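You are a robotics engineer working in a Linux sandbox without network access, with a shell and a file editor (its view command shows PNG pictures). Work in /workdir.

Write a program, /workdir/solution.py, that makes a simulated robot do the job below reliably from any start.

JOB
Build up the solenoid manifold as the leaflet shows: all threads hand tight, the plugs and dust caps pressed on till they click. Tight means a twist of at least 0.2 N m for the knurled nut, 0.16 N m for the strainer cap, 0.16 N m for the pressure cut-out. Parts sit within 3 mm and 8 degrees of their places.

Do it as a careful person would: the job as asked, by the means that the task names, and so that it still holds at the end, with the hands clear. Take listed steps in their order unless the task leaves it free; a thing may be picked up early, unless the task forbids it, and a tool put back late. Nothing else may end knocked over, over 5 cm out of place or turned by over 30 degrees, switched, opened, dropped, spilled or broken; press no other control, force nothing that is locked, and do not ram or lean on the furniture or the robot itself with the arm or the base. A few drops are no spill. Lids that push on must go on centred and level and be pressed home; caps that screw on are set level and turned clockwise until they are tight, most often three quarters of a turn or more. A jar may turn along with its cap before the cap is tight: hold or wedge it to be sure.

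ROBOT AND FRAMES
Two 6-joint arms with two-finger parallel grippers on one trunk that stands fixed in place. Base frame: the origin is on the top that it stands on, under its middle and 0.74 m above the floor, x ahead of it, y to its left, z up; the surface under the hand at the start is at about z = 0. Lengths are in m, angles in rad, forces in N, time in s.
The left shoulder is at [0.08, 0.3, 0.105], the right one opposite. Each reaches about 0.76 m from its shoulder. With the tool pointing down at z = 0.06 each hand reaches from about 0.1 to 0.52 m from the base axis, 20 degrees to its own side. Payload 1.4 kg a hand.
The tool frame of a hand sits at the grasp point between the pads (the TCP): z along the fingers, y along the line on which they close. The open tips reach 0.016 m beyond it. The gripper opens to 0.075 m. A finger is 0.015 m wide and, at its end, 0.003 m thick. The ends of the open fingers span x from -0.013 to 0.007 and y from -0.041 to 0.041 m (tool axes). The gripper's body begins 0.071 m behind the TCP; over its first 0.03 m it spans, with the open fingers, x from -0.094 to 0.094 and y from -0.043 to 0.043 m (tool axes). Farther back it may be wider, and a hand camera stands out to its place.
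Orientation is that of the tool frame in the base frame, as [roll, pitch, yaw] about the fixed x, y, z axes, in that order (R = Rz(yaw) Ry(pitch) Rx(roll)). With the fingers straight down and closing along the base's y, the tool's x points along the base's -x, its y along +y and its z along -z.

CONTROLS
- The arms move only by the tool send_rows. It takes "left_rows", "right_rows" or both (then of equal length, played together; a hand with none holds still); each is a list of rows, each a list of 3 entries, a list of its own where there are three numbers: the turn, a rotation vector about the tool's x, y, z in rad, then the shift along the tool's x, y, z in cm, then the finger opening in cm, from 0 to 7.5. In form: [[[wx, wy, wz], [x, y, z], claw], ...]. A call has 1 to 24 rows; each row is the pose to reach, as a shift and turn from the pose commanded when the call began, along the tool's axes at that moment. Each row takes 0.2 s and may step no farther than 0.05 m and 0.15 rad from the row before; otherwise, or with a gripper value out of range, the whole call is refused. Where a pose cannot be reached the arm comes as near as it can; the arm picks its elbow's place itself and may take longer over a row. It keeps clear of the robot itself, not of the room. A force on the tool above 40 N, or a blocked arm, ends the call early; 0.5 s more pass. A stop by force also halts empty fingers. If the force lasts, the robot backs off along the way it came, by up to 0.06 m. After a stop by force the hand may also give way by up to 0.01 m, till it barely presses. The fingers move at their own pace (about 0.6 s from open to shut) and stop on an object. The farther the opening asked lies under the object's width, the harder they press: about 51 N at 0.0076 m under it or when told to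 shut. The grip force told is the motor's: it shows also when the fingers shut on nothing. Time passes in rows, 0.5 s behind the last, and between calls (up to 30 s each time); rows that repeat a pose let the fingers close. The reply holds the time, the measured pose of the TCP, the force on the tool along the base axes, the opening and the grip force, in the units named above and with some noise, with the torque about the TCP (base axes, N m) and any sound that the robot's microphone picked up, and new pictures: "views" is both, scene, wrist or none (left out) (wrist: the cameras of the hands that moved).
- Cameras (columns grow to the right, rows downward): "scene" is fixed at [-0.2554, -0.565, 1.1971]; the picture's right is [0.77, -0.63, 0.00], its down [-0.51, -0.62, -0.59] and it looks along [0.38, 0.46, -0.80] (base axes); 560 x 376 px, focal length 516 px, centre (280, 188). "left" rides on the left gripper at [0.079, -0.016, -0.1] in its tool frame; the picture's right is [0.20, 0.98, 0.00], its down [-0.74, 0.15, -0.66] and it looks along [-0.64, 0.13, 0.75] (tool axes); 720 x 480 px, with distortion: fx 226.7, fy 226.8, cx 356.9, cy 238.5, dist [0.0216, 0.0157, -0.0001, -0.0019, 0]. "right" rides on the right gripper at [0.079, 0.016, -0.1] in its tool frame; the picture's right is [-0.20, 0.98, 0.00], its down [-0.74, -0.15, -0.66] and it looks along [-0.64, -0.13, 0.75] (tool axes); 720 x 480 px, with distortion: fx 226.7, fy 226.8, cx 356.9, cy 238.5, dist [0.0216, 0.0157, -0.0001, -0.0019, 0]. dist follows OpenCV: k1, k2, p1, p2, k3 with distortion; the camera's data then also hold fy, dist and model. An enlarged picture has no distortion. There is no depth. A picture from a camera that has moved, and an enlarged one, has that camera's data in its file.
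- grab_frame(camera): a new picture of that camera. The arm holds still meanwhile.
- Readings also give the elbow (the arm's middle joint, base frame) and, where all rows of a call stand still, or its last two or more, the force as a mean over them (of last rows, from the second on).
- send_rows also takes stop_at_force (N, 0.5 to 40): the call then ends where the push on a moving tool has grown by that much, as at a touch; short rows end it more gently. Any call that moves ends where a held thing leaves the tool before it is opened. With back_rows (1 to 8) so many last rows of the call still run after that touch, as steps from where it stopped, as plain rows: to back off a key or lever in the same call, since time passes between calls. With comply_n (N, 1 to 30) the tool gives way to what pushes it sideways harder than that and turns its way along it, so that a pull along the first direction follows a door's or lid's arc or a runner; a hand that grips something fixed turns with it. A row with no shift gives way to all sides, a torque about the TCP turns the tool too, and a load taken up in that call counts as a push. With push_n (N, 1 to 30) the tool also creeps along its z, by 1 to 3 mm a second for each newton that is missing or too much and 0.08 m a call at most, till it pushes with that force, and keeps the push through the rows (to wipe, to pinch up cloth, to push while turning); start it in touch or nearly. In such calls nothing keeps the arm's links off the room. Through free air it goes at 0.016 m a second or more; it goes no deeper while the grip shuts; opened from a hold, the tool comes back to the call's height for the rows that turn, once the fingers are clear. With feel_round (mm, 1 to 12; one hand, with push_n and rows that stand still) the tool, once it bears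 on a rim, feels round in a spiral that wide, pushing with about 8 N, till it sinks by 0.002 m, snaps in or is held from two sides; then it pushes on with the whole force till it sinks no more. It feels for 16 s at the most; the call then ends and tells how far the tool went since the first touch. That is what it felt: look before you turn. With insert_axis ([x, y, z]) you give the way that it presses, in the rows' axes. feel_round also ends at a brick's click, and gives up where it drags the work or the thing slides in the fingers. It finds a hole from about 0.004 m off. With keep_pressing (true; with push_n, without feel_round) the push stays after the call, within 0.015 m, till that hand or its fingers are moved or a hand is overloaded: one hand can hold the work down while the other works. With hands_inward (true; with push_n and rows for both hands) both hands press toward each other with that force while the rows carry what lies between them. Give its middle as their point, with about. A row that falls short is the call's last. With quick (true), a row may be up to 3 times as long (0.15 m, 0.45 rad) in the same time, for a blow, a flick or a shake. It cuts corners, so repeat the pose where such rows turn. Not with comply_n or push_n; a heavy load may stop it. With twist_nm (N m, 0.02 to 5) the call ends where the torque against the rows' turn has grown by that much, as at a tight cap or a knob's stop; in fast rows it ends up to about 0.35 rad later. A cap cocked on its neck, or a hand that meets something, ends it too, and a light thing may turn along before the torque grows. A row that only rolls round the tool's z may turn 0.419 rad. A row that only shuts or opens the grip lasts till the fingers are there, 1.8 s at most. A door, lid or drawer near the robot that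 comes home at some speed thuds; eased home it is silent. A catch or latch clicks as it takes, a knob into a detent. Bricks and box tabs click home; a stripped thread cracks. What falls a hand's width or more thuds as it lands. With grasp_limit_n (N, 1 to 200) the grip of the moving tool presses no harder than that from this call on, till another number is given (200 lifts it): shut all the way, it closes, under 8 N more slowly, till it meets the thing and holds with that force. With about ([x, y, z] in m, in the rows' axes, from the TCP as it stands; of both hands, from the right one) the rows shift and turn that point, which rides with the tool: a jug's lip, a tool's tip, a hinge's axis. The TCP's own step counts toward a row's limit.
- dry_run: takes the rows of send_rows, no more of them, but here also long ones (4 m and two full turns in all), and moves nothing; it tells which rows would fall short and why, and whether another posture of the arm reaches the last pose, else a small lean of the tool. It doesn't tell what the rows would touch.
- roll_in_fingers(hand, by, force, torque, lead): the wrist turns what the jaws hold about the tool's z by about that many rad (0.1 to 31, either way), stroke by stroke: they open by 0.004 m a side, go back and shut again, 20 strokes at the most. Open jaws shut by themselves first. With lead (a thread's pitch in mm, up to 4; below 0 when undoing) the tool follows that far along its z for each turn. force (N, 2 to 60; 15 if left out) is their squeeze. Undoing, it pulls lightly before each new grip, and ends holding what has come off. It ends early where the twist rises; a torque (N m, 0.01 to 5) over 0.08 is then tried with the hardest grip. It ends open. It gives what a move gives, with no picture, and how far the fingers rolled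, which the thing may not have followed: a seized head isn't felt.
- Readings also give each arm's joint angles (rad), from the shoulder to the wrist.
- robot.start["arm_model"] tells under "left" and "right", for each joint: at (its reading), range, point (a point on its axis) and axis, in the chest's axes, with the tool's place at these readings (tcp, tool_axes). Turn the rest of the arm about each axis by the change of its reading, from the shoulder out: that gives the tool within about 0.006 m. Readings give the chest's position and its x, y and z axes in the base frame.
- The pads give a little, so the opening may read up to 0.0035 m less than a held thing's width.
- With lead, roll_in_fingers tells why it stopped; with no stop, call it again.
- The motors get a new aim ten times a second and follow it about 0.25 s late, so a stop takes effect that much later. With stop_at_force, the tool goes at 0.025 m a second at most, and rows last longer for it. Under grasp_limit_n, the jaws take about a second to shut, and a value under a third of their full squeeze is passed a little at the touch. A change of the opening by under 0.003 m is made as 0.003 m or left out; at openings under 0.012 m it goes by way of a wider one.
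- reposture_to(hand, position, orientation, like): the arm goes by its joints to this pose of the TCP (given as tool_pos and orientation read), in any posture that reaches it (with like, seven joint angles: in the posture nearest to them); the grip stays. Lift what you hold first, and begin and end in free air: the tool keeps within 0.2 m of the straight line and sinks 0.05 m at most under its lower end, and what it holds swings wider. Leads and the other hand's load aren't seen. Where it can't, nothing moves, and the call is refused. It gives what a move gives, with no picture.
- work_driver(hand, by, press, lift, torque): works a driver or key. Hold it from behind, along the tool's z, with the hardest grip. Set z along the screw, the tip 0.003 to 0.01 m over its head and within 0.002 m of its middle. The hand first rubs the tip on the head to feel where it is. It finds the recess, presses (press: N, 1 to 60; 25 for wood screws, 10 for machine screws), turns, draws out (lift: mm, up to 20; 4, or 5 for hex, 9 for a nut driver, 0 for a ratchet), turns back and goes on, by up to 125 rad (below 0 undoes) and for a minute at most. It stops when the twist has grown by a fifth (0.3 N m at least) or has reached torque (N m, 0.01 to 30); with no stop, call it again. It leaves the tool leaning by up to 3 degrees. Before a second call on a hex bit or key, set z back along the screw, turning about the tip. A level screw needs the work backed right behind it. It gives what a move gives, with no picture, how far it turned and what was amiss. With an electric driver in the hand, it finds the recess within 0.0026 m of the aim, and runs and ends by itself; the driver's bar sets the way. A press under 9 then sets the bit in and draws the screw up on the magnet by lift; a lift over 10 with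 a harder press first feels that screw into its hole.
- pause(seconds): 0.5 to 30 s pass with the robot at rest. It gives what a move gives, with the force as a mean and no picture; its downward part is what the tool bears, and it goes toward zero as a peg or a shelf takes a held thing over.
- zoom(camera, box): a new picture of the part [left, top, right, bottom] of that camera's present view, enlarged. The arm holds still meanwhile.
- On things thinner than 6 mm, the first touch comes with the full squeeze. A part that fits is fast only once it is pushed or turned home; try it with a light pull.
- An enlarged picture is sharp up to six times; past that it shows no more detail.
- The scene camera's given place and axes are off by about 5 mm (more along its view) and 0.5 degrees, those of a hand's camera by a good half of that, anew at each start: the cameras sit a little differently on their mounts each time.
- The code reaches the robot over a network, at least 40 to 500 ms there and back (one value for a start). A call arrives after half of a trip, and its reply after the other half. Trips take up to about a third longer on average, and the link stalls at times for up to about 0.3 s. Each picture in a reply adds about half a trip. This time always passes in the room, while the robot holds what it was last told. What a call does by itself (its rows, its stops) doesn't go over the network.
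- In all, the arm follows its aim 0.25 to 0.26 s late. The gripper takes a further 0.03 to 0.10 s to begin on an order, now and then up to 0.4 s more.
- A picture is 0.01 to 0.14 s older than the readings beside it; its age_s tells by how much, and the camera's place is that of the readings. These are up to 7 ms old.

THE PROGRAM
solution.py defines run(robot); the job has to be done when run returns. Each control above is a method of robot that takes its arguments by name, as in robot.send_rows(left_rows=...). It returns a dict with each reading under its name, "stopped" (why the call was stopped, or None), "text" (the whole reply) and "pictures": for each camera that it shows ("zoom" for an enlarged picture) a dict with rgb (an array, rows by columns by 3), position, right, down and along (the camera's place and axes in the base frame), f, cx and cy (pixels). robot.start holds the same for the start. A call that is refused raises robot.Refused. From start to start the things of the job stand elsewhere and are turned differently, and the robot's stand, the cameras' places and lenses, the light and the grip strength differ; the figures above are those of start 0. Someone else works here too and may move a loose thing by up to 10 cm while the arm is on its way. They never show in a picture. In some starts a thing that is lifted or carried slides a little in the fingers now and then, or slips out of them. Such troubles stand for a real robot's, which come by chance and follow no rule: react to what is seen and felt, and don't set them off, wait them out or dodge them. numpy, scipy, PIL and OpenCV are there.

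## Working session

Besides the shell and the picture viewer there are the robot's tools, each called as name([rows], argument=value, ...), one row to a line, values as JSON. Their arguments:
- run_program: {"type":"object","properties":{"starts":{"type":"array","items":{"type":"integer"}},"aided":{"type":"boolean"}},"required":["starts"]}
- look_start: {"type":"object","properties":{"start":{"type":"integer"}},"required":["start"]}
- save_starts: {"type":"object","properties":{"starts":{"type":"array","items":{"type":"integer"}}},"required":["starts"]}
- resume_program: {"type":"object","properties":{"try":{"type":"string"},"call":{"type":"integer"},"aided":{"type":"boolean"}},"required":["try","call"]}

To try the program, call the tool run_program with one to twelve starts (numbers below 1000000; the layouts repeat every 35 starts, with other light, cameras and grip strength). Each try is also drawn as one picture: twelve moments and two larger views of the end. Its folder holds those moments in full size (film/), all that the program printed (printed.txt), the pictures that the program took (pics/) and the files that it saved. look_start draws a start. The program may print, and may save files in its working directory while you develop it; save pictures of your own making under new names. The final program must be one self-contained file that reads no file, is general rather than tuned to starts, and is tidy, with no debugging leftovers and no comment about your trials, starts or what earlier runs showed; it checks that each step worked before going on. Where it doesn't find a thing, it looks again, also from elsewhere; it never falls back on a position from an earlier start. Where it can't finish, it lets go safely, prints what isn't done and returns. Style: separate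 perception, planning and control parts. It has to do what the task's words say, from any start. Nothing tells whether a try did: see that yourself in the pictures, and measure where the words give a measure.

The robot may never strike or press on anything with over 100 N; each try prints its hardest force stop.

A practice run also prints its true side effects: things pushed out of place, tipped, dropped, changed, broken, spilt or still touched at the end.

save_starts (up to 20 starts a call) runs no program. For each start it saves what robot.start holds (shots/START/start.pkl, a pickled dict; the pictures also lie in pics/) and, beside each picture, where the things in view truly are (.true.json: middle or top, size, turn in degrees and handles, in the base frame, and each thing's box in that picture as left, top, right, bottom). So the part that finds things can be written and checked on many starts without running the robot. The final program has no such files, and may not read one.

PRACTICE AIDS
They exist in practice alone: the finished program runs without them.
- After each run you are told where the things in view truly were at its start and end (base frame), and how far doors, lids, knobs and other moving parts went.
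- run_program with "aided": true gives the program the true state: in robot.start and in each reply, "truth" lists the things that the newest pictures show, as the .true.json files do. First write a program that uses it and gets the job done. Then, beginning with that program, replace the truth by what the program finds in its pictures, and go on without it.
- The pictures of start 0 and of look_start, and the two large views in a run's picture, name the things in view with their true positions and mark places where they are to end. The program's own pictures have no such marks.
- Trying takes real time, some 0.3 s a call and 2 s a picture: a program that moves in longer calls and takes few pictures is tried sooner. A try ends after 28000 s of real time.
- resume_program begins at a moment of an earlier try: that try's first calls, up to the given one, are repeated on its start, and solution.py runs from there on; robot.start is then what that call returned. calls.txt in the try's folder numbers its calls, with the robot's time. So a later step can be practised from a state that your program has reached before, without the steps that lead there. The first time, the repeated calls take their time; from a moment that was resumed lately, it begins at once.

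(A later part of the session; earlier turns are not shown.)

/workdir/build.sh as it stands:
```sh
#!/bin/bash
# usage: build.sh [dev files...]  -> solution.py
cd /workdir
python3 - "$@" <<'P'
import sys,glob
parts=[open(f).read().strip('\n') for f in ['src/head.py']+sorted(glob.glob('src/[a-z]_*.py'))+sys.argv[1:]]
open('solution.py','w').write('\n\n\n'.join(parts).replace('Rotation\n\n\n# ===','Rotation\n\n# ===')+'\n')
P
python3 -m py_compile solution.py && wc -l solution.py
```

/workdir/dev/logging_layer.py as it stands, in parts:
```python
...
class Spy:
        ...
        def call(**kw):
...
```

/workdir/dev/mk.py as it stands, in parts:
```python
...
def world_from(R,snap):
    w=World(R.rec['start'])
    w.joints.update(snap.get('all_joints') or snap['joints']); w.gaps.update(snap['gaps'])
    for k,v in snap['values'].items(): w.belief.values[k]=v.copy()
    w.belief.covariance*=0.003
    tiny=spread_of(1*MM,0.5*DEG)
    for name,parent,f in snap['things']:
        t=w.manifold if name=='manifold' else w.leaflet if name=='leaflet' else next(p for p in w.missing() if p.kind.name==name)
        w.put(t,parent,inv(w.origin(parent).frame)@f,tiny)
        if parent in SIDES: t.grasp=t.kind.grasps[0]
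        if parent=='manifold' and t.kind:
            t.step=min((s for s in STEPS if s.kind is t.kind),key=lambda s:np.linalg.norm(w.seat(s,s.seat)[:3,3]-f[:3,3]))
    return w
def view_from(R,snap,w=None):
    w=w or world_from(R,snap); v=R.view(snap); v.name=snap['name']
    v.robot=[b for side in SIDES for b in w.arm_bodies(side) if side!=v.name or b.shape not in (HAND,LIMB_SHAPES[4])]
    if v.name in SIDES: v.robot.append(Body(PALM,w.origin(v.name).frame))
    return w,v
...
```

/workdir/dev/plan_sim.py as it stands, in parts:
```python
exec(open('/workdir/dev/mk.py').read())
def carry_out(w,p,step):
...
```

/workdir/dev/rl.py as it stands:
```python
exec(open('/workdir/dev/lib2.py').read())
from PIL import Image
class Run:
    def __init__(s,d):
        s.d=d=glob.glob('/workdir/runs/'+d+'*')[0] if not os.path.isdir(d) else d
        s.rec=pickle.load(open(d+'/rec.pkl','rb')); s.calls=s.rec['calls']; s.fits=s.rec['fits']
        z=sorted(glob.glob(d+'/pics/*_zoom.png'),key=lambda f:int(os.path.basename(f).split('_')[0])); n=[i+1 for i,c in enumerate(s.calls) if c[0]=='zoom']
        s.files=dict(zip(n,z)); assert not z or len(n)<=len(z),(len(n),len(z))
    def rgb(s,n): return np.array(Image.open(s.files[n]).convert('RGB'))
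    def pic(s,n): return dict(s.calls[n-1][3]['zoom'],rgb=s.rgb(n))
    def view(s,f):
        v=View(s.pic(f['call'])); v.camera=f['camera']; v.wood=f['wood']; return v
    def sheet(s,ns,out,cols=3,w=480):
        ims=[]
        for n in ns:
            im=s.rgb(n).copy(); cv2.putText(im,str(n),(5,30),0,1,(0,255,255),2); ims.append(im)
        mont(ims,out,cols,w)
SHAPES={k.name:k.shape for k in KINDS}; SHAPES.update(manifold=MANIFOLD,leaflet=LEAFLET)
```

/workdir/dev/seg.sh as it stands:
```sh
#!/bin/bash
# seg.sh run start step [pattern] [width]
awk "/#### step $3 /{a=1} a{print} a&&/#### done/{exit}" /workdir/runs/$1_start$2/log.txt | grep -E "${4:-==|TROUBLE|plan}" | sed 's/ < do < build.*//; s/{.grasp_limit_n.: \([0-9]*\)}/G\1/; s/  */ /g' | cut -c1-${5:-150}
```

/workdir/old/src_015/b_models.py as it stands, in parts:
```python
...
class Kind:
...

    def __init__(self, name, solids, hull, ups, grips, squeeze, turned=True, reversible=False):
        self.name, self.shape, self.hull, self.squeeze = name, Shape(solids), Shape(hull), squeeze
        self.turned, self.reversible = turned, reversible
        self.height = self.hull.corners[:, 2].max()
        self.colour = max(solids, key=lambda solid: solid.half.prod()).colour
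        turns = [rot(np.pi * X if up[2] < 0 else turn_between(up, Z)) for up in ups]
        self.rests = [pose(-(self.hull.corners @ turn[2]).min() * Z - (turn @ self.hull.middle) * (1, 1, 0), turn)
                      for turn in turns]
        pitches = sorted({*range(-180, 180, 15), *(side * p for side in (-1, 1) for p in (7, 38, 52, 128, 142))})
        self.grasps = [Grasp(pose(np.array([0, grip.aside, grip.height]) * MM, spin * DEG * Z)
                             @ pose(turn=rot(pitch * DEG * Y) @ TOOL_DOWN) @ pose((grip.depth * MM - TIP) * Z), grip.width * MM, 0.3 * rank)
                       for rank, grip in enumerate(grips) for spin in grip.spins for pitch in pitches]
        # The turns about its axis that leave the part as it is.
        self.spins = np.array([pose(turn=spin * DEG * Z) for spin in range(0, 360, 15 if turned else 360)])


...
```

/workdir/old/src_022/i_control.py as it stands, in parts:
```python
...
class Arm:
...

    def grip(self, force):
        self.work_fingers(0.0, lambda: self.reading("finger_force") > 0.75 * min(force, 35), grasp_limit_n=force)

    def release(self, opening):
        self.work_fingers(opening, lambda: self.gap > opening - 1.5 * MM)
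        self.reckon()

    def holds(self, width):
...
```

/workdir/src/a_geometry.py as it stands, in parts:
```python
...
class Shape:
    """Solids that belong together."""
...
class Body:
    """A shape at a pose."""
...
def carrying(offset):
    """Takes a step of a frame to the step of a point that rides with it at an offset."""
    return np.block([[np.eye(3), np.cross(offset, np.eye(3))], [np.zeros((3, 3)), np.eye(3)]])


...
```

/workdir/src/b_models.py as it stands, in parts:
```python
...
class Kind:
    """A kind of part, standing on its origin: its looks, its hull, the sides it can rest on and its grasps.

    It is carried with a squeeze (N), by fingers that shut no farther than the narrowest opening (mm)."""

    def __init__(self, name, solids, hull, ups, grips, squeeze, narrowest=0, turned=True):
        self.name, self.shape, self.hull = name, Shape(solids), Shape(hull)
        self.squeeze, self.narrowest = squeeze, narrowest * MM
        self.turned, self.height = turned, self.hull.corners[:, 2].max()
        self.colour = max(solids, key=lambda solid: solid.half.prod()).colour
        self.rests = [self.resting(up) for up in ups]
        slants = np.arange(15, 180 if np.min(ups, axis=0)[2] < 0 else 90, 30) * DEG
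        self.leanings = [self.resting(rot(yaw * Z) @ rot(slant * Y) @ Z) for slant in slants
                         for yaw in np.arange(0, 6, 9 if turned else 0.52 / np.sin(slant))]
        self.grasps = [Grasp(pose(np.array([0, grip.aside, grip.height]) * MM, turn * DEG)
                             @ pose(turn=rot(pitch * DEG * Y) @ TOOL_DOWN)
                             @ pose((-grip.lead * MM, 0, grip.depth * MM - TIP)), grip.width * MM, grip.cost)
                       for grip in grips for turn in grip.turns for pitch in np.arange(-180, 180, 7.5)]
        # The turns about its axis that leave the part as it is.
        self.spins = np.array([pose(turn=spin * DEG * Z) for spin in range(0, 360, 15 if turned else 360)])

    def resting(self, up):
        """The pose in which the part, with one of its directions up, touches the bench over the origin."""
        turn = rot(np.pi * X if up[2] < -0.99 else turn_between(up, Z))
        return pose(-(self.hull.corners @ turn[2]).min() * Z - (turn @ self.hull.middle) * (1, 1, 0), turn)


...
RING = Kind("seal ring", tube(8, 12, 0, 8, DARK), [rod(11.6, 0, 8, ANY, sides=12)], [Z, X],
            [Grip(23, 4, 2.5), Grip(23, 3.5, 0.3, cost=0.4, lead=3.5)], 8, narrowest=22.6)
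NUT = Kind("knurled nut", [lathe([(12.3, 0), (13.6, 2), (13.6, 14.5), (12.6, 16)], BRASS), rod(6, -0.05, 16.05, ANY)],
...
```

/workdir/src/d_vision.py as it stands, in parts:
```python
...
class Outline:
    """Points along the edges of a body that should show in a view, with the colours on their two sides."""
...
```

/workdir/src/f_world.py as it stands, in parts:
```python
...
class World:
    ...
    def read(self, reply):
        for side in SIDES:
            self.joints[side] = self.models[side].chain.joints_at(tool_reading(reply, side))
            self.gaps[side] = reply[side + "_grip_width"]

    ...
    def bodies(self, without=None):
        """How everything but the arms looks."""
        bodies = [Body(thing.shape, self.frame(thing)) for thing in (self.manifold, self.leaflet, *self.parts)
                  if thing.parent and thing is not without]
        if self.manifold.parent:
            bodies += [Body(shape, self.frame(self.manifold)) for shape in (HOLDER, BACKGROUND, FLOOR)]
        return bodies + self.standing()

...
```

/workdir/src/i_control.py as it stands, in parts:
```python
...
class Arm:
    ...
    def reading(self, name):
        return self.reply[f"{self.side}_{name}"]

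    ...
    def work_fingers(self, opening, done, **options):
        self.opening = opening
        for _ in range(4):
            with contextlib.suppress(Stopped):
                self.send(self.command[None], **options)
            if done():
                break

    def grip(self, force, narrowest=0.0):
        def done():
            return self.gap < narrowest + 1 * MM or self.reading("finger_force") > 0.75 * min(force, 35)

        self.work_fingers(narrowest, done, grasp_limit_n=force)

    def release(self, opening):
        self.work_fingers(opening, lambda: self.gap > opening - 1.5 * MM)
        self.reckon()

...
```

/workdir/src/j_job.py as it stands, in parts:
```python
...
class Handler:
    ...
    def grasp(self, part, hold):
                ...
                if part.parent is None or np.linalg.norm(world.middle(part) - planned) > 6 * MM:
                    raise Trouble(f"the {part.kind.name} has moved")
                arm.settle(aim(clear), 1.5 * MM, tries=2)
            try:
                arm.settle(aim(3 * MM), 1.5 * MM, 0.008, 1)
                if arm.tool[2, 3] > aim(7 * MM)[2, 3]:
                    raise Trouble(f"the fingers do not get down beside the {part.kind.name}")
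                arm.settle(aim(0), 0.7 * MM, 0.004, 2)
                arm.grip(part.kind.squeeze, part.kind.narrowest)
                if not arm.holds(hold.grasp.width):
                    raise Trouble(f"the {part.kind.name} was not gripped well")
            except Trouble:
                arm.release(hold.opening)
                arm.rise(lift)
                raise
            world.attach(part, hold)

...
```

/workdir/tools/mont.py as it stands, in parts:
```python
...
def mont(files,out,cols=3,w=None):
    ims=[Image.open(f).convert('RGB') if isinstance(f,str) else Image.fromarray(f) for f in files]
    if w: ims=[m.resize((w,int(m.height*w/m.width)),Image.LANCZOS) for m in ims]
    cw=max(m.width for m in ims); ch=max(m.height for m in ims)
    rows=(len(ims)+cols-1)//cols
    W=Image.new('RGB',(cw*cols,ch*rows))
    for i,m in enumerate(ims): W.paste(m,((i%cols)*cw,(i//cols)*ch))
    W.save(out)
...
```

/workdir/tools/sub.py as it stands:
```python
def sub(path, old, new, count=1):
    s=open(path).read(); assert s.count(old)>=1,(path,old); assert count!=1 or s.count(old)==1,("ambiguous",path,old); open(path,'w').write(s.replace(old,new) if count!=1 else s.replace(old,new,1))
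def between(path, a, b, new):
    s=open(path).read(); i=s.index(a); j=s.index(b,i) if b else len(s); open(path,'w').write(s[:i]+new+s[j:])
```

```bash
cd /workdir && P='==|TROUBLE|plan|AT |fit .* seal ring|G8|limit_n.: 8|SEATED'; dev/seg.sh 027 6 6 "$P" 110 | uniq | head -60; echo ------; dev/seg.sh 027 12 6 "$P" 110 | uniq | head -50
```

```text
 plan seal ring cpu 0.5 r(0.282 0.160) t-22 o9 c1.8 | r(0.336 -0.177) t-22 o4 c3.4
== inspect seal ring [283.3 162.1 4. ] 874s
 fit right seal ring q0.62 n216 s0.1 | -0.1 -0.2 0.3 -0.2 0.2 -0.1
 plan seal ring cpu 0.5 r(0.279 0.160) t-22 o9 c1.5 | r(0.336 -0.177) t-22 o4 c3.4
== grasp seal ring [281.4 161.8 4. ] 880s
 fit right seal ring q0.73 n217 s1.7 | 1.6 1.2 -1.1 -0.1 0.0 0.1
 fit right seal ring q0.67 n223 s1.1 | 0.0 0.0 -0.6 -0.4 0.5 0.0
[470 898s] send r 1 G8 gap 21.1 g 4.3 F [-1.1, -9.4, -1.2] T [0.08, 0.05, -0.03] 
[472 901s] send r 1 G8 gap 21.1 g 4.0 F [-0.7, -2.8, -0.3] T [-0.01, 0.0, -0.02] 
 plan seal ring cpu 0.1 r(0.336 -0.177) t-22 o4 c2.9
== carry seal ring [282.9 164. 48. ] 901s
 fit right seal ring q0.46 n122 s2.4 | 2.1 0.1 -1.5 -0.0 -0.5 0.1
 fit right seal ring q0.73 n126 s3.5 | 6.2 0.8 -4.1 0.6 -2.1 -0.2
[476 908s] send r 1 G8 gap 21.1 g 3.9 F [2.3, 1.3, 1.8] T [-0.01, -0.02, -0.02] 
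 plan seal ring cpu 0.1 r(0.332 -0.180) t-20 o4 c2.4
== carry seal ring [ 343.1 -172.6 114.4] 908s
 fit right seal ring q0.71 n123 s5.7 | -0.4 -0.5 0.0 -0.2 0.5 0.2
== fit_on seal ring [ 336.5 -175.2 119.1] 910s
 AT hover [ 0.8 -0.4 111.9] tilt [-0. -0.1] turn 0.00
 fit right seal ring q0.69 n130 s1.4 | 0.8 0.1 -0.7 0.1 -0.2 0.1
 AT hover [ 0. -0.1 108.3] tilt [0.1 0.1] turn 0.00
 AT lower [ 1.3 -1. 100.4] tilt [-0.3 -0.1] turn 0.00
 fit right seal ring q0.16 n115 s0.6 | 0.4 0.2 -0.4 0.3 -0.1 -0.1
 fit right seal ring q0.35 n113 s0.5 | 0.0 0.0 2.3 1.7 -3.7 0.1
 AT caught [ 0. 1.8 93.9] tilt [ 0.4 -1.7] turn 0.00
 AT stir [-1.2 1.5 94.1] tilt [ 0.1 -1.1] turn 0.00
 AT caught [-1.1 1.6 94. ] tilt [ 0.1 -1.1] turn 0.00
 AT stir [-0. 1.9 94.3] tilt [-0.1 -1.1] turn 0.00
 AT caught [-0.3 2. 94.1] tilt [-0.1 -1.1] turn 0.00
 AT stir [-0.7 1.7 94.2] tilt [-0. -1.3] turn -0.00
!! TROUBLE the seal ring catches on its seat < lower < fit_on
[498 949s] send r 1 G8 gap 22.6 g 11.9 F [-0.1, -0.6, -1.1] T [0.05, -0.02, 0.06] 
 plan seal ring cpu 0.1 r(0.333 -0.179) t-16 o4 c1.8
== carry seal ring [ 339. -176.7 117.5] 949s
 fit right seal ring q0.20 n134 s0.8 | -0.9 -0.3 0.7 0.1 -0.1 -0.1
 fit right seal ring q0.36 n137 s3.4 | -2.2 -1.2 4.6 2.8 -6.3 -0.0
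[502 954s] send r 1 G8 gap 22.6 g 12.4 F [-2.3, -0.4, -1.6] T [-0.01, -0.06, 0.0] 
 plan seal ring cpu 0.1 r(0.337 -0.177) t-9 o4 c1.0
== carry seal ring [ 335.5 -177.4 124.5] 954s
 fit right seal ring q0.40 n132 s0.7 | 0.2 -0.1 0.1 0.0 -0.5 0.1
 fit right seal ring q0.79 n168 s9.9 | 1.1 0.5 -0.8 4.1 -22.5 -0.1
[506 959s] send r 1 G8 gap 22.6 g 12.1 F [-1.8, -0.4, -0.7] T [0.02, 0.02, 0.03] 
 plan seal ring cpu 1.1 r(0.249 -0.203) t13 o9 c0.8 | r(0.249 -0.207) t0 o9 c0.6 | r(0.339 -0.177) t0 o4 c0.7
== carry seal ring [ 336.5 -174.9 117.6] 959s
 fit right seal ring q0.77 n171 s1.4 | -0.2 -0.7 1.4 -0.1 0.0 -0.1
== set_down seal ring [ 248. -207.9 50.5] 964s
 plan seal ring cpu 0.7 r(0.249 -0.207) t0 o9 c0.9 | r(0.339 -0.177) t0 o4 c0.8
== inspect seal ring [ 249. -207. 4.] 973s
 fit right seal ring q0.79 n201 s0.0 | 0.0 0.0 0.1 -0.1 0.1 -0.1
 plan seal ring cpu 0.5 r(0.249 -0.206) t0 o9 c0.8 | r(0.339 -0.177) t0 o4 c0.8
== grasp seal ring [ 248.8 -206.5 4. ] 977s
 fit right seal ring q0.72 n230 s0.2 | -0.0 -0.2 0.3 -0.3 0.1 -0.2
 fit right seal ring q0.69 n228 s1.9 | 0.4 -0.3 -0.3 -0.0 0.1 -0.1
[524 992s] send r 1 G8 gap 22.8 g 0.5 F [0.7, 0.2, 1.7] T [0.03, -0.03, 0.02] 
[526 995s] send r 1 G8 gap 22.6 g 1.0 F [0.8, -1.0, -0.8] T [0.06, 0.02, 0.03] 
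 plan seal ring cpu 0.1 r(0.339 -0.176) t0 o4 c0.9
== carry seal ring [ 248.4 -208.1 42.8] 995s
 fit right seal ring q0.82 n153 s1.5 | 0.9 -0.1 -1.3 0.1 -1.3 0.1
== fit_on seal ring [ 338. -175.2 119.1] 1000s
 AT hover [ 0.2 -0.4 111. ] tilt [-0.1 -0.3] turn -0.00
------
 plan seal ring cpu 0.9 l(0.527 0.634) t-30 o9 c2.1 | l(0.309 0.504) t-29 o9 c1.1 | l(0.312 0.507) t0 o9 c0.6 
== inspect seal ring [531.4 636.1 4. ] 635s
 fit left seal ring q0.72 n186 s0.3 | 0.2 0.0 -0.3 -0.3 0.3 0.3
 plan seal ring cpu 0.9 l(0.528 0.636) t-29 o9 c1.6 | l(0.392 0.526) t-29 o9 c1.1 | l(0.396 0.528) t0 o9 c0.6 
== grasp seal ring [532. 638.4 4. ] 644s
 fit left seal ring q0.55 n235 s8.1 | 2.1 -1.5 0.2 -0.1 -0.1 0.3
 fit left seal ring q0.54 n222 s1.1 | -0.6 -0.9 0.8 0.1 0.2 -0.0
[379 659s] send l 1 G8 gap 21.4 g 4.8 F [-10.3, -7.3, -1.9] T [0.06, -0.05, -0.03] 
[381 662s] send l 1 G8 gap 21.6 g 4.9 F [-1.8, -2.6, -0.9] T [0.06, 0.0, 0.01] 
 plan seal ring cpu 0.1 l(0.402 0.344) t-29 o4 c4.7
== carry seal ring [532.8 637.1 46.1] 662s
 fit left seal ring q0.51 n94 s2.5 | 0.4 -0.2 -1.3 0.1 0.6 -0.0
 fit left seal ring q0.66 n92 s1.8 | 4.5 -0.8 -3.3 -0.4 -1.8 0.0
[385 667s] send l 1 G8 gap 21.6 g 5.1 F [-0.8, 0.1, -0.6] T [0.0, -0.01, 0.04] 
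 plan seal ring cpu 0.1 l(0.399 0.343) t-28 o4 c4.1
== carry seal ring [410.1 343.9 114.5] 667s
 fit left seal ring q0.63 n94 s0.6 | -0.2 0.1 0.2 0.1 0.2 0.0
== fit_on seal ring [405.5 342.8 116.9] 668s
 AT hover [ 0.4 0.1 111.2] tilt [-0.2 0.2] turn 0.00
 fit left seal ring q0.65 n94 s3.6 | -0.2 0.1 0.5 0.4 0.1 -0.1
 AT hover [ -0. 0.2 108.6] tilt [-0.1 0.1] turn 0.00
 AT lower [ -0.7 0.2 100.5] tilt [ 0.4 -0.4] turn -0.00
 fit left seal ring q0.36 n117 s0.1 | 0.1 0.0 -0.1 -0.1 -0.3 0.1
 fit left seal ring q0.47 n119 s0.7 | 1.1 0.1 -1.1 0.3 -5.8 -0.0
 AT caught [-1.2 3.3 91.3] tilt [ 0.8 -2.1] turn -0.00
 AT stir [-1.7 2.6 91.6] tilt [ 0.7 -1.2] turn -0.00
 AT caught [-1.3 2.8 91.5] tilt [ 0.7 -1.2] turn -0.00
 AT stir [-1.7 3.2 91.5] tilt [ 0.7 -1.1] turn -0.00
 AT caught [-1.7 3.2 91.2] tilt [ 0.7 -1.2] turn -0.00
 AT stir [-1.3 3.3 91.3] tilt [ 0.6 -1.5] turn -0.00
!! TROUBLE the seal ring catches on its seat < lower < fit_on
[402 696s] send l 1 G8 gap 22.6 g 11.5 F [-0.5, 0.6, -1.4] T [-0.02, -0.04, -0.03] 
 plan seal ring cpu 0.1 l(0.400 0.343) t-22 o4 c2.9
== carry seal ring [408.9 344. 115.9] 696s
 fit left seal ring q0.21 n133 s1.1 | 0.9 0.1 -0.4 0.1 0.3 -0.1
 fit left seal ring q0.30 n135 s0.7 | 1.1 0.1 0.9 0.5 -6.5 0.1
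!! TROUBLE the seal ring is not to be seen in the hand < carry < bring
== clear seal ring [407. 342.7 120.6] 697s
[406 699s] send l 1 G8 gap 22.6 g 10.9 F [-1.7, -0.6, 0.0] T [0.01, -0.03, 0.07] 
 plan seal ring cpu 0.6 l(0.286 0.420) t-22 o9 c0.4
== carry seal ring [407. 342.7 120.6] 699s
 fit left seal ring q0.25 n140 s0.6 | 0.4 0.3 1.0 2.9 -4.7 -0.1
 fit left seal ring q0.25 n148 s0.7 | 0.4 0.3 1.0 2.9 -5.0 -0.0
== set_down seal ring [292.5 421.8 49.6] 702s
 plan seal ring cpu 0.6 l(0.291 0.423) t0 o9 c1.1 | l(0.406 0.343) t0 o4 c0.9
== inspect seal ring [291. 423. 4.] 712s
 fit left seal ring q0.80 n197 s0.0 | -0.0 -0.0 -0.3 -0.1 0.0 -0.0
 plan seal ring cpu 0.3 l(0.293 0.424) t0 o9 c0.6 | l(0.406 0.343) t0 o4 c0.9
== grasp seal ring [292.7 424.1 4. ] 715s
 fit left seal ring q0.73 n227 s4.1 | 0.1 0.5 0.0 0.1 0.2 -0.1
```

```bash
cd /workdir && P='== (gra|fit|set|sea|look)|TROUBLE|AT |fit .* seal ring|limit_n.: 8|SEATED|presence'; dev/seg.sh 027 13 7 "$P|plan" 100 | uniq | awk '/plan/{p=$0;next} /== (grasp|fit_on)/{print p} {print}' | head -150 | cut -c1-100
```

```text
 fit left seal ring q0.78 n199 s0.5 | 0.0 -0.0 0.4 0.5 0.3 0.1
 plan seal ring cpu 0.4 l(0.229 0.126) t0 o9 c0.8 | l(0.396 0.245) t0 o4 c1.0
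== grasp seal ring [228.9 126. 4. ] 961s
 fit left seal ring q0.70 n232 s4.6 | 0.7 1.0 -0.0 0.2 0.1 0.1
 fit left seal ring q0.77 n227 s0.7 | 0.4 0.1 -0.3 0.1 0.0 -0.1
[498 978s] send l 1 G8 gap 21.6 g 4.2 F [-1.8, 2.3, -0.4] T [0.0, -0.02, 0.01] 
[500 981s] send l 1 G8 gap 21.6 g 4.7 F [-0.4, -0.1, -1.2] T [-0.03, -0.01, 0.04] 
 fit left seal ring q0.56 n141 s3.3 | 1.4 -0.9 -2.2 -0.3 -0.2 -0.1
 plan seal ring cpu 0.1 l(0.396 0.245) t0 o4 c1.1
== fit_on seal ring [396.3 244.2 119.9] 985s
 AT hover [ 0.1 0.3 113.2] tilt [-0. -0.3] turn 0.00
 fit left seal ring q0.53 n148 s3.2 | 1.1 -0.7 -1.7 -0.4 -0.3 0.1
 fit left seal ring q0.63 n142 s1.0 | 2.1 -1.3 -3.3 -1.3 -1.7 -0.2
 AT hover [ -0.3 0.1 107.7] tilt [0. 0.2] turn -0.00
 AT lower [ 0.3 -0.2 100. ] tilt [-0.1 -0.1] turn -0.00
 fit left seal ring q0.42 n133 s0.3 | -0.3 0.1 0.4 -0.5 -0.2 0.0
 fit left seal ring q0.52 n157 s1.2 | -0.3 0.0 1.7 -3.9 -5.9 -0.1
!! TROUBLE a pose is out of reach < joints_for < follow < glide < lower < fit_on
[511 998s] send l 1 G8 gap 21.6 g 4.2 F [-3.1, 1.0, -2.1] T [0.02, 0.0, 0.0] 
 fit left seal ring q0.51 n150 s6.7 | -0.3 1.2 -1.4 -0.3 -0.1 0.0
 fit left seal ring q0.54 n160 s0.1 | -0.3 1.3 -0.6 1.1 0.2 -0.0
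 plan seal ring cpu 0.1 l(0.396 0.245) t9 o4 c3.3
== fit_on seal ring [396. 246.2 117.4] 1004s
 AT hover [ 0.5 -0.3 109.7] tilt [0. 0.6] turn 0.00
 fit left seal ring q0.51 n157 s3.6 | -0.1 0.4 -1.6 0.2 -0.2 0.1
 fit left seal ring q0.54 n161 s0.3 | -0.1 0.5 -2.0 0.7 0.0 0.0
 AT hover [ -0.3 -0.2 108.3] tilt [ 0.1 -0.1] turn 0.00
 AT lower [ -1. 0.8 100.7] tilt [ 0.1 -0.2] turn -0.01
 fit left seal ring q0.51 n156 s2.1 | 0.2 -0.9 1.6 -0.6 -0.1 -0.1
 fit left seal ring q0.51 n158 s0.5 | 0.4 -1.3 2.4 -1.7 -0.6 -0.0
 AT caught [ 0.1 -0.1 83.9] tilt [-0.3 -0.6] turn -0.00
 AT stir [ 0.3 -0.1 84.2] tilt [-0.6 -0.3] turn -0.00
 AT caught [ 0. -0.1 83.7] tilt [-0.3 -0.7] turn 0.00
 AT stir [ 0.1 -0.2 84. ] tilt [-0.5 -0.4] turn -0.00
 AT caught [ 0.1 -0.1 83.6] tilt [-0.5 -0.4] turn -0.00
 AT stir [ 0.2 -0.1 83.3] tilt [-0.2 -0.3] turn -0.00
!! TROUBLE the seal ring catches on its seat < lower < fit_on
[531 1044s] send l 1 G8 gap 24.0 g 10.9 F [0.5, -0.3, -0.1] T [0.0, -0.04, -0.02] 
 fit left seal ring q0.47 n185 s8.0 | -0.7 -0.1 2.0 0.7 -0.8 -0.0
 fit left seal ring q0.80 n173 s3.4 | -1.1 -0.2 3.7 2.7 -3.8 -0.1
[534 1050s] send l 1 G8 gap 24.0 g 10.2 F [1.0, -1.0, 1.0] T [-0.01, 0.02, 0.03] 
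 fit left seal ring q0.76 n176 s2.0 | 0.1 0.4 -0.2 0.1 -0.1 0.2
== set_down seal ring [310.3 317.6 52.9] 1054s
 fit left seal ring q0.81 n199 s0.1 | 0.0 -0.0 0.3 -0.0 0.3 -0.0
 plan seal ring cpu 0.4 l(0.313 0.318) t0 o9 c0.6 | l(0.396 0.245) t0 o4 c1.0
== grasp seal ring [313.1 318.3 4. ] 1066s
 fit left seal ring q0.80 n222 s0.4 | -0.2 0.1 0.2 -0.0 0.3 -0.0
 fit left seal ring q0.75 n222 s0.1 | -0.1 -0.1 -0.0 0.0 -0.0 0.1
[550 1078s] send l 1 G8 gap 23.2 g 0.1 F [4.2, 1.3, -0.6] T [0.0, -0.03, -0.01] 
[552 1082s] send l 1 G8 gap 23.2 g 0.1 F [0.5, -0.2, -0.8] T [0.03, -0.02, -0.04] 
 fit left seal ring q0.09 n143 s0.0 | 0.1 -0.1 -0.0 -0.0 0.1 0.0
 fit left seal ring q0.14 n137 s1.3 | 2.6 -1.6 3.5 0.0 0.1 -0.0
 plan seal ring cpu 0.1 l(0.395 0.245) t0 o4 c1.1
== fit_on seal ring [394.5 245.8 121.3] 1084s
 AT hover [ -0.2 -0.2 110.4] tilt [-0.2 0.3] turn 0.00
 fit left seal ring q0.13 n140 s0.3 | -1.4 0.9 -0.9 1.1 1.9 -0.0
 fit left seal ring q0.18 n159 s4.7 | -6.3 4.0 -4.2 4.7 7.4 0.0
 AT hover [ -0.5 0.6 111.3] tilt [ 0.2 -0.4] turn 0.00
 AT lower [-0.2 -0. 96.4] tilt [0.1 0. ] turn 0.00
 fit left seal ring q0.19 n152 s1.5 | -3.9 2.5 -1.5 0.0 0.1 0.1
 AT lower [-0.1 0.7 60.2] tilt [0.1 0. ] turn 0.00
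== looks_seated seal ring [396. 244.8 52.1] 1115s
 fit left seal ring q0.08 n160 s2.1 | 0.2 -0.2 5.5 0.0 0.1 -0.0
 fit left seal ring q0.14 n171 s0.2 | 0.1 -0.2 12.2 0.0 0.0 -0.0
 fit left seal ring q0.17 n138 s1.0 | -0.2 -0.2 4.1 -0.2 -0.1 -0.1
 fit left seal ring q0.32 n130 s3.0 | -0.6 0.4 41.1 0.0 -0.1 -0.2
 presence seal ring -0.66
!! TROUBLE the seal ring did not stay on its seat < looks_seated
== search {} ['seal ring']
 fit left seal ring q0.82 n216 s0.1 | -0.0 -0.0 -0.4 -0.0 0.0 -0.2
== searched; missing []
 fit left seal ring q0.82 n198 s0.1 | -0.0 0.0 -0.0 -0.1 0.2 -0.2
 plan seal ring cpu 0.3 l(0.313 0.320) t0 o9 c0.7 | l(0.396 0.245) t0 o4 c1.0
== grasp seal ring [312.8 319.6 4. ] 1133s
 fit left seal ring q0.75 n222 s9.3 | 0.1 -1.4 -0.0 -0.2 0.1 0.0
 fit left seal ring q0.77 n221 s0.7 | 0.0 -0.3 -0.3 0.0 0.1 0.0
[588 1146s] send l 1 G8 gap 20.8 g 3.1 F [-1.8, 0.1, -0.2] T [0.0, 0.02, -0.04] 
[590 1150s] send l 1 G8 gap 23.6 g 0.1 F [-0.2, -0.4, -0.7] T [0.0, -0.02, 0.01] 
 fit left seal ring q0.09 n146 s0.2 | 0.3 -0.2 0.1 -0.2 -0.3 -0.0
 fit left seal ring q0.17 n145 s1.4 | 2.5 -1.6 3.8 0.0 0.1 0.0
 plan seal ring cpu 0.1 l(0.395 0.245) t0 o4 c1.0
== fit_on seal ring [395.6 245.7 120.1] 1152s
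 AT hover [ -0.5 0.2 113.3] tilt [-0.1 -0.1] turn -0.00
 fit left seal ring q0.13 n153 s1.1 | -2.1 1.3 -3.6 1.4 2.3 0.0
 fit left seal ring q0.17 n123 s3.2 | 1.6 -1.0 2.9 5.8 9.3 -0.0
 AT hover [ 0.1 0.3 108.8] tilt [0. 0.] turn -0.00
 AT lower [ 0.2 -0.2 97. ] tilt [-0.1 0.2] turn 0.00
 fit left seal ring q0.20 n157 s1.4 | -3.6 2.3 -1.8 -0.3 -0.5 0.1
 fit left seal ring q0.21 n145 s1.5 | -3.6 2.3 -1.1 3.6 5.8 0.1
 AT lower [ 0. 0.3 62.4] tilt [ 0.1 -0.2] turn 0.00
== looks_seated seal ring [395.9 244.9 52.1] 1180s
 fit left seal ring q0.12 n165 s6.4 | 0.3 -0.3 9.8 0.0 0.1 0.0
 fit left seal ring q0.16 n172 s0.6 | -0.1 -0.2 19.5 0.2 -0.1 -0.1
 fit left seal ring q0.19 n146 s1.1 | 0.0 0.0 4.2 -0.2 0.1 -0.1
 fit left seal ring q0.33 n126 s3.1 | -0.2 0.8 42.5 -0.1 -0.2 -0.1
 presence seal ring -0.65
!! TROUBLE the seal ring did not stay on its seat < looks_seated
== search {} ['seal ring']
 fit left seal ring q0.81 n212 s0.1 | -0.1 -0.0 -0.5 0.1 0.0 0.0
== searched; missing []
 fit left seal ring q0.83 n195 s0.1 | -0.0 -0.0 -0.1 -0.0 0.2 -0.1
 plan seal ring cpu 0.4 l(0.313 0.319) t0 o9 c0.7 | l(0.396 0.245) t0 o4 c1.0
== grasp seal ring [313.1 318.6 4. ] 1199s
 fit left seal ring q0.76 n222 s3.1 | -0.1 -0.8 0.1 -0.1 0.2 -0.1
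 fit left seal ring q0.74 n220 s1.1 | -0.1 -0.4 -0.4 0.0 0.0 0.0
[626 1212s] send l 1 G8 gap 22.8 g 2.1 F [0.5, 0.6, 0.4] T [0.01, -0.01, -0.02] 
[628 1216s] send l 1 G8 gap 22.8 g 2.5 F [-0.9, -0.5, -0.5] T [0.02, 0.01, -0.02] 
 fit left seal ring q0.85 n144 s2.4 | 1.2 -0.7 -1.3 -0.8 -1.8 -0.1
 plan seal ring cpu 0.1 l(0.395 0.245) t0 o4 c1.0
== fit_on seal ring [395.4 245.8 119.6] 1218s
 AT hover [ 0.2 0.1 111.3] tilt [-0.1 -0.1] turn -0.00
 fit left seal ring q0.74 n149 s2.8 | 0.9 -0.1 -1.3 0.0 -0.2 -0.1
 AT hover [ -0.2 -0.3 109.1] tilt [ 0.1 -0.1] turn -0.00
 AT lower [-0.4 0.5 96.3] tilt [ 0. -0.1] turn -0.00
 fit left seal ring q0.65 n129 s5.2 | 0.2 0.2 -0.7 0.6 0.4 -0.2
 AT lower [-0.7 0.3 59.9] tilt [0.1 0.1] turn -0.00
== looks_seated seal ring [395.9 244.9 52.1] 1239s
 fit left seal ring q0.80 n168 s1.4 | -1.0 0.1 1.8 0.4 0.5 0.2
 SEATED seal ring True [ 0.3 -0.3 48.6] [-0.3 0.1 0. ] sd 1.2 TRUTH seal ring [0.396, 0.243, 0.052] 
```

```bash
cd /workdir && python3 - <<'E'
exec(open('tools/sub.py').read())
p='src/b_models.py'
sub(p,'''    """A kind of part, standing on its origin: its looks, its hull, the sides it can rest on and its grasps.

    It is carried with a squeeze (N), by fingers that shut no farther than the narrowest opening (mm)."""
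''','''    """A kind of part, standing on its origin: its looks, hull, sides to rest on, grasps and squeeze (N) for carrying."""
''')
sub(p,"squeeze, narrowest=0, turned=True","squeeze, turned=True")
sub(p,'''        self.name, self.shape, self.hull = name, Shape(solids), Shape(hull)
        self.squeeze, self.narrowest = squeeze, narrowest * MM
''','''        self.name, self.shape, self.hull, self.squeeze = name, Shape(solids), Shape(hull), squeeze
''')
sub(p,"8, narrowest=22.6)","1.5)")
p='src/i_control.py'
between(p,"    def grip(self, force, narrowest=0.0):","    def release(",'''    def grip(self, force):
        def done():
            return self.gap < 2 * MM or self.reading("finger_force") > 0.75 * min(force, 35) - 0.5

        self.work_fingers(0, done, grasp_limit_n=force)

''')
s=open('src/j_job.py').read().replace(", part.kind.narrowest)",")"); open('src/j_job.py','w').write(s)
E
grep -n narrowest src/*.py; P='== (gra|fit|set|sea|look)|TROUBLE|AT (hov|low|cau|stir)|fit .* knurled|SEATED|presence'; dev/seg.sh 027 5 12 "$P|plan" 100 | uniq | awk '/plan/{p=$0;next} /== (grasp|fit_on)/{print p} {print}' | head -90 | cut -c1-100
```

```text
 fit left knurled nut q0.71 n295 s4.7 | 0.1 -0.0 3.7 -0.8 -0.8 -0.0
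 plan knurled nut cpu 0.1 l(0.369 -0.030) t-7 o9 c0.7 | l(0.355 0.324) t-7 o4 c1.2 s2.6
== grasp knurled nut [370.2 -31.6 8.1] 908s
 fit left knurled nut q0.74 n353 s8.3 | -2.7 2.1 2.7 -0.6 -1.0 -0.0
 fit left knurled nut q0.70 n315 s2.1 | 0.7 -0.4 0.5 0.2 0.0 -0.0
 fit left knurled nut q0.57 n270 s4.4 | 0.4 0.7 -1.3 -0.1 0.5 -0.0
 plan knurled nut cpu 0.0 l(0.355 0.324) t-7 o4 c1.2 s2.6
== fit_on knurled nut [357.1 325.7 132.9] 928s
 AT hover [ 0.1 0.5 110.5] tilt [-0. 0.] turn -0.00
 fit left knurled nut q0.57 n266 s3.3 | 0.1 0.4 -0.7 0.4 0.4 -0.0
 AT hover [ -0.2 -0. 108.1] tilt [ 0. -0.1] turn -0.00
 AT caught [ 1.4 0.5 104.3] tilt [-0.3 -0.6] turn -0.00
 AT stir [ 1.6 0.5 104.5] tilt [-0.3 -0.6] turn -0.00
 AT caught [ 1.5 0.5 104.3] tilt [-0.3 -0.6] turn -0.00
 AT stir [ 1.6 0.6 104.3] tilt [-0.4 -0.7] turn 0.00
 AT caught [ 1.3 0.5 104.3] tilt [-0.4 -0.7] turn -0.00
 AT stir [ 1.8 0.5 104. ] tilt [-0.3 -0.8] turn 0.00
!! TROUBLE the knurled nut catches on its seat < lower < fit_on
 fit left knurled nut q0.53 n273 s5.3 | -0.1 -0.5 0.4 1.5 -0.2 -0.1
 fit left knurled nut q0.60 n274 s0.4 | -0.0 -0.4 0.2 1.7 -0.1 -0.0
 plan knurled nut cpu 0.0 l(0.354 0.323) t-7 o4 c1.2 s2.5
== fit_on knurled nut [355.1 326.1 129.9] 956s
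 AT hover [ -0.5 0.4 112.6] tilt [ 0.4 -0. ] turn 0.00
 fit left knurled nut q0.56 n266 s0.7 | -0.1 -0.2 0.1 0.3 -0.2 -0.0
 AT hover [ -0.4 0.3 107.8] tilt [ 0. -0.2] turn 0.00
 AT caught [ 1.3 0.4 104.5] tilt [-0.4 -0.4] turn 0.00
 AT stir [ 1.2 0.4 104.6] tilt [-0.4 -0.4] turn 0.00
 AT caught [ 1.3 0.4 104.5] tilt [-0.4 -0.4] turn 0.00
 AT stir [ 1.2 0.4 104.5] tilt [-0.5 -0.5] turn 0.00
 AT caught [ 1.5 0.5 104.5] tilt [-0.5 -0.5] turn 0.00
 AT stir [ 1.8 0.4 103.9] tilt [-0.7 -0.7] turn 0.00
!! TROUBLE the knurled nut catches on its seat < lower < fit_on
 fit left knurled nut q0.64 n271 s11.7 | 0.0 -0.2 -0.2 1.9 -0.5 -0.0
== set_down knurled nut [228.8 338.3 52.8] 983s
 fit left knurled nut q0.71 n305 s3.2 | 0.0 0.2 2.9 0.5 -0.1 -0.0
 plan knurled nut cpu 0.1 l(0.228 0.339) t-7 o9 c0.6 | l(0.354 0.324) t-7 o4 c1.3 s2.4
== grasp knurled nut [229.2 340.2 8.1] 992s
 fit left knurled nut q0.70 n349 s3.7 | -0.6 -1.9 2.5 0.3 -0.0 0.0
 fit left knurled nut q0.67 n329 s4.5 | -0.9 -1.2 2.3 0.7 -0.3 -0.0
 fit left knurled nut q0.51 n273 s1.5 | 0.0 -0.4 0.4 1.4 -0.1 -0.1
 fit left knurled nut q0.54 n260 s0.3 | 0.5 1.1 -0.9 2.6 -1.0 0.0
 plan knurled nut cpu 0.0 l(0.354 0.323) t-7 o4 c1.3 s2.4
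== fit_on knurled nut [355. 326.1 131.7] 1009s
 AT hover [ -0.7 -0.2 111.3] tilt [-0.2 -0. ] turn -0.00
 fit left knurled nut q0.56 n272 s0.0 | -0.0 -0.1 0.1 -0.2 -0.0 -0.0
 AT hover [ 0.1 -0.1 108.8] tilt [-0.4 -0.1] turn 0.00
 AT lower [ 0.6 0.4 101.6] tilt [-0.2 -0.2] turn 0.00
 fit left knurled nut q0.53 n275 s8.1 | -0.0 -0.5 0.4 2.0 -0.5 -0.0
 fit left knurled nut q0.68 n271 s0.6 | 0.5 1.5 -1.2 4.3 -1.6 -0.0
 AT lower [ -0.8 0.3 101.2] tilt [ 0.8 -0.7] turn -0.00
== looks_seated knurled nut [354.9 325.9 104. ] 1040s
 fit left knurled nut q0.57 n301 s8.0 | -1.0 1.6 8.2 -1.3 -1.3 0.0
 SEATED knurled nut False [-72.4 -0.3 102.3] [ 0.9 -0.7 0. ] sd 1.0 TRUTH valve coil [0.334, 0.337, 
 plan knurled nut cpu 0.1 l(0.354 0.324) t-7 o4 c1.2 s2.4
== grasp knurled nut [354.6 326.5 110.3] 1040s
 fit left knurled nut q0.52 n333 s5.2 | 0.2 -2.6 1.4 0.9 -0.0 -0.0
 fit left knurled nut q0.51 n327 s10.7 | -0.3 -1.5 1.3 1.5 -0.2 -0.0
 plan knurled nut cpu 0.1 l(0.354 0.324) t-7 o4 c1.2 s2.4
== fit_on knurled nut [354.7 326.2 110. ] 1054s
 AT lower [ -0.3 -0.1 102.1] tilt [ 0.1 -0.6] turn -0.00
!! TROUBLE stopped in row 3 (left hand): the torque grew by the amount asked; the commanded pose is 
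== looks_seated knurled nut [355. 325.9 104. ] 1246s
 fit left knurled nut q0.44 n284 s2.3 | -0.6 -0.8 1.8 1.3 -0.7 0.0
 fit left knurled nut q0.55 n279 s4.1 | -1.4 1.0 1.9 -0.6 -1.7 0.0
 SEATED knurled nut True [-72.1 -0.4 96.4] [ 1.1 -0.3 0. ] sd 0.8 TRUTH valve coil [0.334, 0.337, 0.
```

```bash
cd /workdir && cat dev/show.py; for a in "5 12" "2 13" "9 14" "9 4"; do dev/seg.sh 027 $a 'zoom|TROUBLE the|fit .* (knurled|strainer cap)|AT (hover|caught)' 90 | uniq | awk '/zoom/{z=$1;next} /AT caught/{if(c++)next} {print z, $0} /TROUBLE/{exit}' | tail -9; echo; done
```

```text
import sys
exec(open('/workdir/dev/rl.py').read())
ims=[]; runs={}
for a in sys.argv[3:]:
    s,ns=a.split(':'); r=runs.setdefault(s,None) or Run('/workdir/runs/%s_start%s'%(sys.argv[1],s)); runs[s]=r
    for n in ns.split(','):
        im=r.rgb(int(n)).copy(); cv2.putText(im,s+':'+n,(5,30),0,1,(0,255,255),2); ims.append(im)
cols=int(sys.argv[2]); mont(ims,'/workdir/pics/a.png',cols,min(720,1500//cols))
[568]  fit left knurled nut q0.71 n295 s4.7 | 0.1 -0.0 3.7 -0.8 -0.8 -0.0
[570]  fit left knurled nut q0.74 n353 s8.3 | -2.7 2.1 2.7 -0.6 -1.0 -0.0
[573]  fit left knurled nut q0.70 n315 s2.1 | 0.7 -0.4 0.5 0.2 0.0 -0.0
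[583]  fit left knurled nut q0.57 n270 s4.4 | 0.4 0.7 -1.3 -0.1 0.5 -0.0
[583]  AT hover [ 0.1 0.5 110.5] tilt [-0. 0.] turn -0.00
[586]  fit left knurled nut q0.57 n266 s3.3 | 0.1 0.4 -0.7 0.4 0.4 -0.0
[586]  AT hover [ -0.2 -0. 108.1] tilt [ 0. -0.1] turn -0.00
[586]  AT caught [ 1.4 0.5 104.3] tilt [-0.3 -0.6] turn -0.00
[586] !! TROUBLE the knurled nut catches on its seat < lower < fit_on

[990]  fit left knurled nut q0.59 n288 s3.5 | 0.2 -0.1 3.1 -0.4 -0.7 0.0
[992]  fit left knurled nut q0.58 n331 s4.3 | -0.5 0.2 2.3 -0.1 -0.3 0.1
[995]  fit left knurled nut q0.51 n325 s2.0 | -1.1 1.1 0.6 0.1 -0.0 0.1
[1006]  fit left knurled nut q0.59 n286 s2.6 | -0.4 -0.4 -1.1 -0.4 1.1 -0.0
[1006]  AT hover [ 0.2 0.1 109.8] tilt [-0.1 0.2] turn 0.00
[1009]  fit left knurled nut q0.57 n287 s0.4 | -0.2 -0.2 0.3 0.1 0.4 0.0
[1009]  AT hover [ -0.2 -0.2 107.9] tilt [ 0. -0.1] turn -0.00
[1009]  AT caught [ -1.6 2. 105.3] tilt [ 0.4 -1.2] turn -0.00
[1009] !! TROUBLE the knurled nut catches on its seat < lower < fit_on

[1136]  fit right knurled nut q0.69 n283 s1.0 | 0.0 -0.0 2.0 -0.1 -0.2 0.0
[1138]  fit right knurled nut q0.68 n335 s4.3 | 0.8 0.8 0.9 -0.3 -0.0 -0.0
[1141]  fit right knurled nut q0.66 n315 s5.3 | 0.1 0.9 -0.5 -0.2 0.4 -0.0
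[1154]  fit right knurled nut q0.58 n281 s0.6 | -0.2 -0.3 -0.2 -0.3 0.1 0.1
[1154]  AT hover [ -0. -0.5 110.6] tilt [0.2 0.2] turn -0.00
[1158]  fit right knurled nut q0.55 n282 s0.2 | -0.1 -0.3 0.3 -0.3 -0.0 0.0
[1158]  AT hover [ 0. -0.2 108.3] tilt [-0. 0.] turn -0.00
[1158]  AT caught [ 0.2 -0.2 107.7] tilt [ 0.3 -0.9] turn 0.00
[1158] !! TROUBLE the knurled nut catches on its seat < lower < fit_on

[170]  fit left strainer cap q0.76 n342 s0.5 | 0.0 -0.0 -1.3 -0.3 0.2 -0.0
[172]  fit left strainer cap q0.74 n401 s0.9 | -0.1 -0.3 -0.7 -0.2 0.2 0.0
[174]  fit left strainer cap q0.75 n398 s1.0 | 0.5 -0.5 -1.1 -0.1 0.1 0.1
[185]  fit left strainer cap q0.77 n334 s4.3 | 1.1 0.5 -0.2 -0.4 0.2 -0.0
[185]  AT hover [-0.3 0.9 91.4] tilt [0.1 0.1] turn -0.00
[188]  fit left strainer cap q0.65 n315 s7.0 | 0.2 0.1 -0.8 0.5 -1.0 -0.0
[188]  AT hover [-0.2 -0.5 88.9] tilt [-0.1 0.2] turn -0.00
[188]  AT caught [ 2.7 2. 86.1] tilt [-0.4 -0.6] turn 0.00
[188] !! TROUBLE the strainer cap catches on its seat < lower < fit_on
```

```bash
cd /workdir && cat > dev/ov.py <<'E'
# ov.py RUN COLS start:call[,call] ... : overlays of the believed things on pictures (after the last fit in that picture)
import sys
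exec(open('/workdir/dev/mk.py').read())
ims=[]; runs={}
for a in sys.argv[3:]:
    s,ns=a.split(':'); R=runs.get(s) or Run('/workdir/runs/%s_start%s'%(sys.argv[1],s)); runs[s]=R
    for n in map(int,ns.split(',')):
        im=R.rgb(n).copy(); last={}
        for f in R.fits:
            if f['call']==n: last[f['shape']]=f
        for k,f in enumerate(last.values()):
            w,v=view_from(R,f); b=Body(SHAPES[f['shape']],f['frame'])
            others=[o for o in w.bodies() if o.shape is not b.shape]
            for p in Outline(v,b,others).pixels: cv2.circle(im,(int(round(p[0])),int(round(p[1]))),1,(0,255,255) if f['shape']=='manifold' else (255,0,255),-1)
        cv2.putText(im,'%s:%d'%(s,n),(5,30),0,1,(0,255,255),2); ims.append(im)
cols=int(sys.argv[2]); mont(ims,'/workdir/pics/a.png',cols,min(720,1500//cols))
E
./build.sh dev/logging_layer.py; head -12 dev/lib2.py; python3 dev/ov.py 027 2 5:586 2:1009 9:1158,188
```

```text
2609 solution.py
import sys,pickle,time,json,glob,os
sys.path.insert(0,'/workdir/tools')
from mont import mont
for _f in ['src/head.py']+sorted(glob.glob('src/[a-z]_*.py',root_dir='/workdir')): exec(compile(open('/workdir/'+_f).read(),_f,'exec'))
exec(open('/workdir/dev/ba1.py').read())
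```

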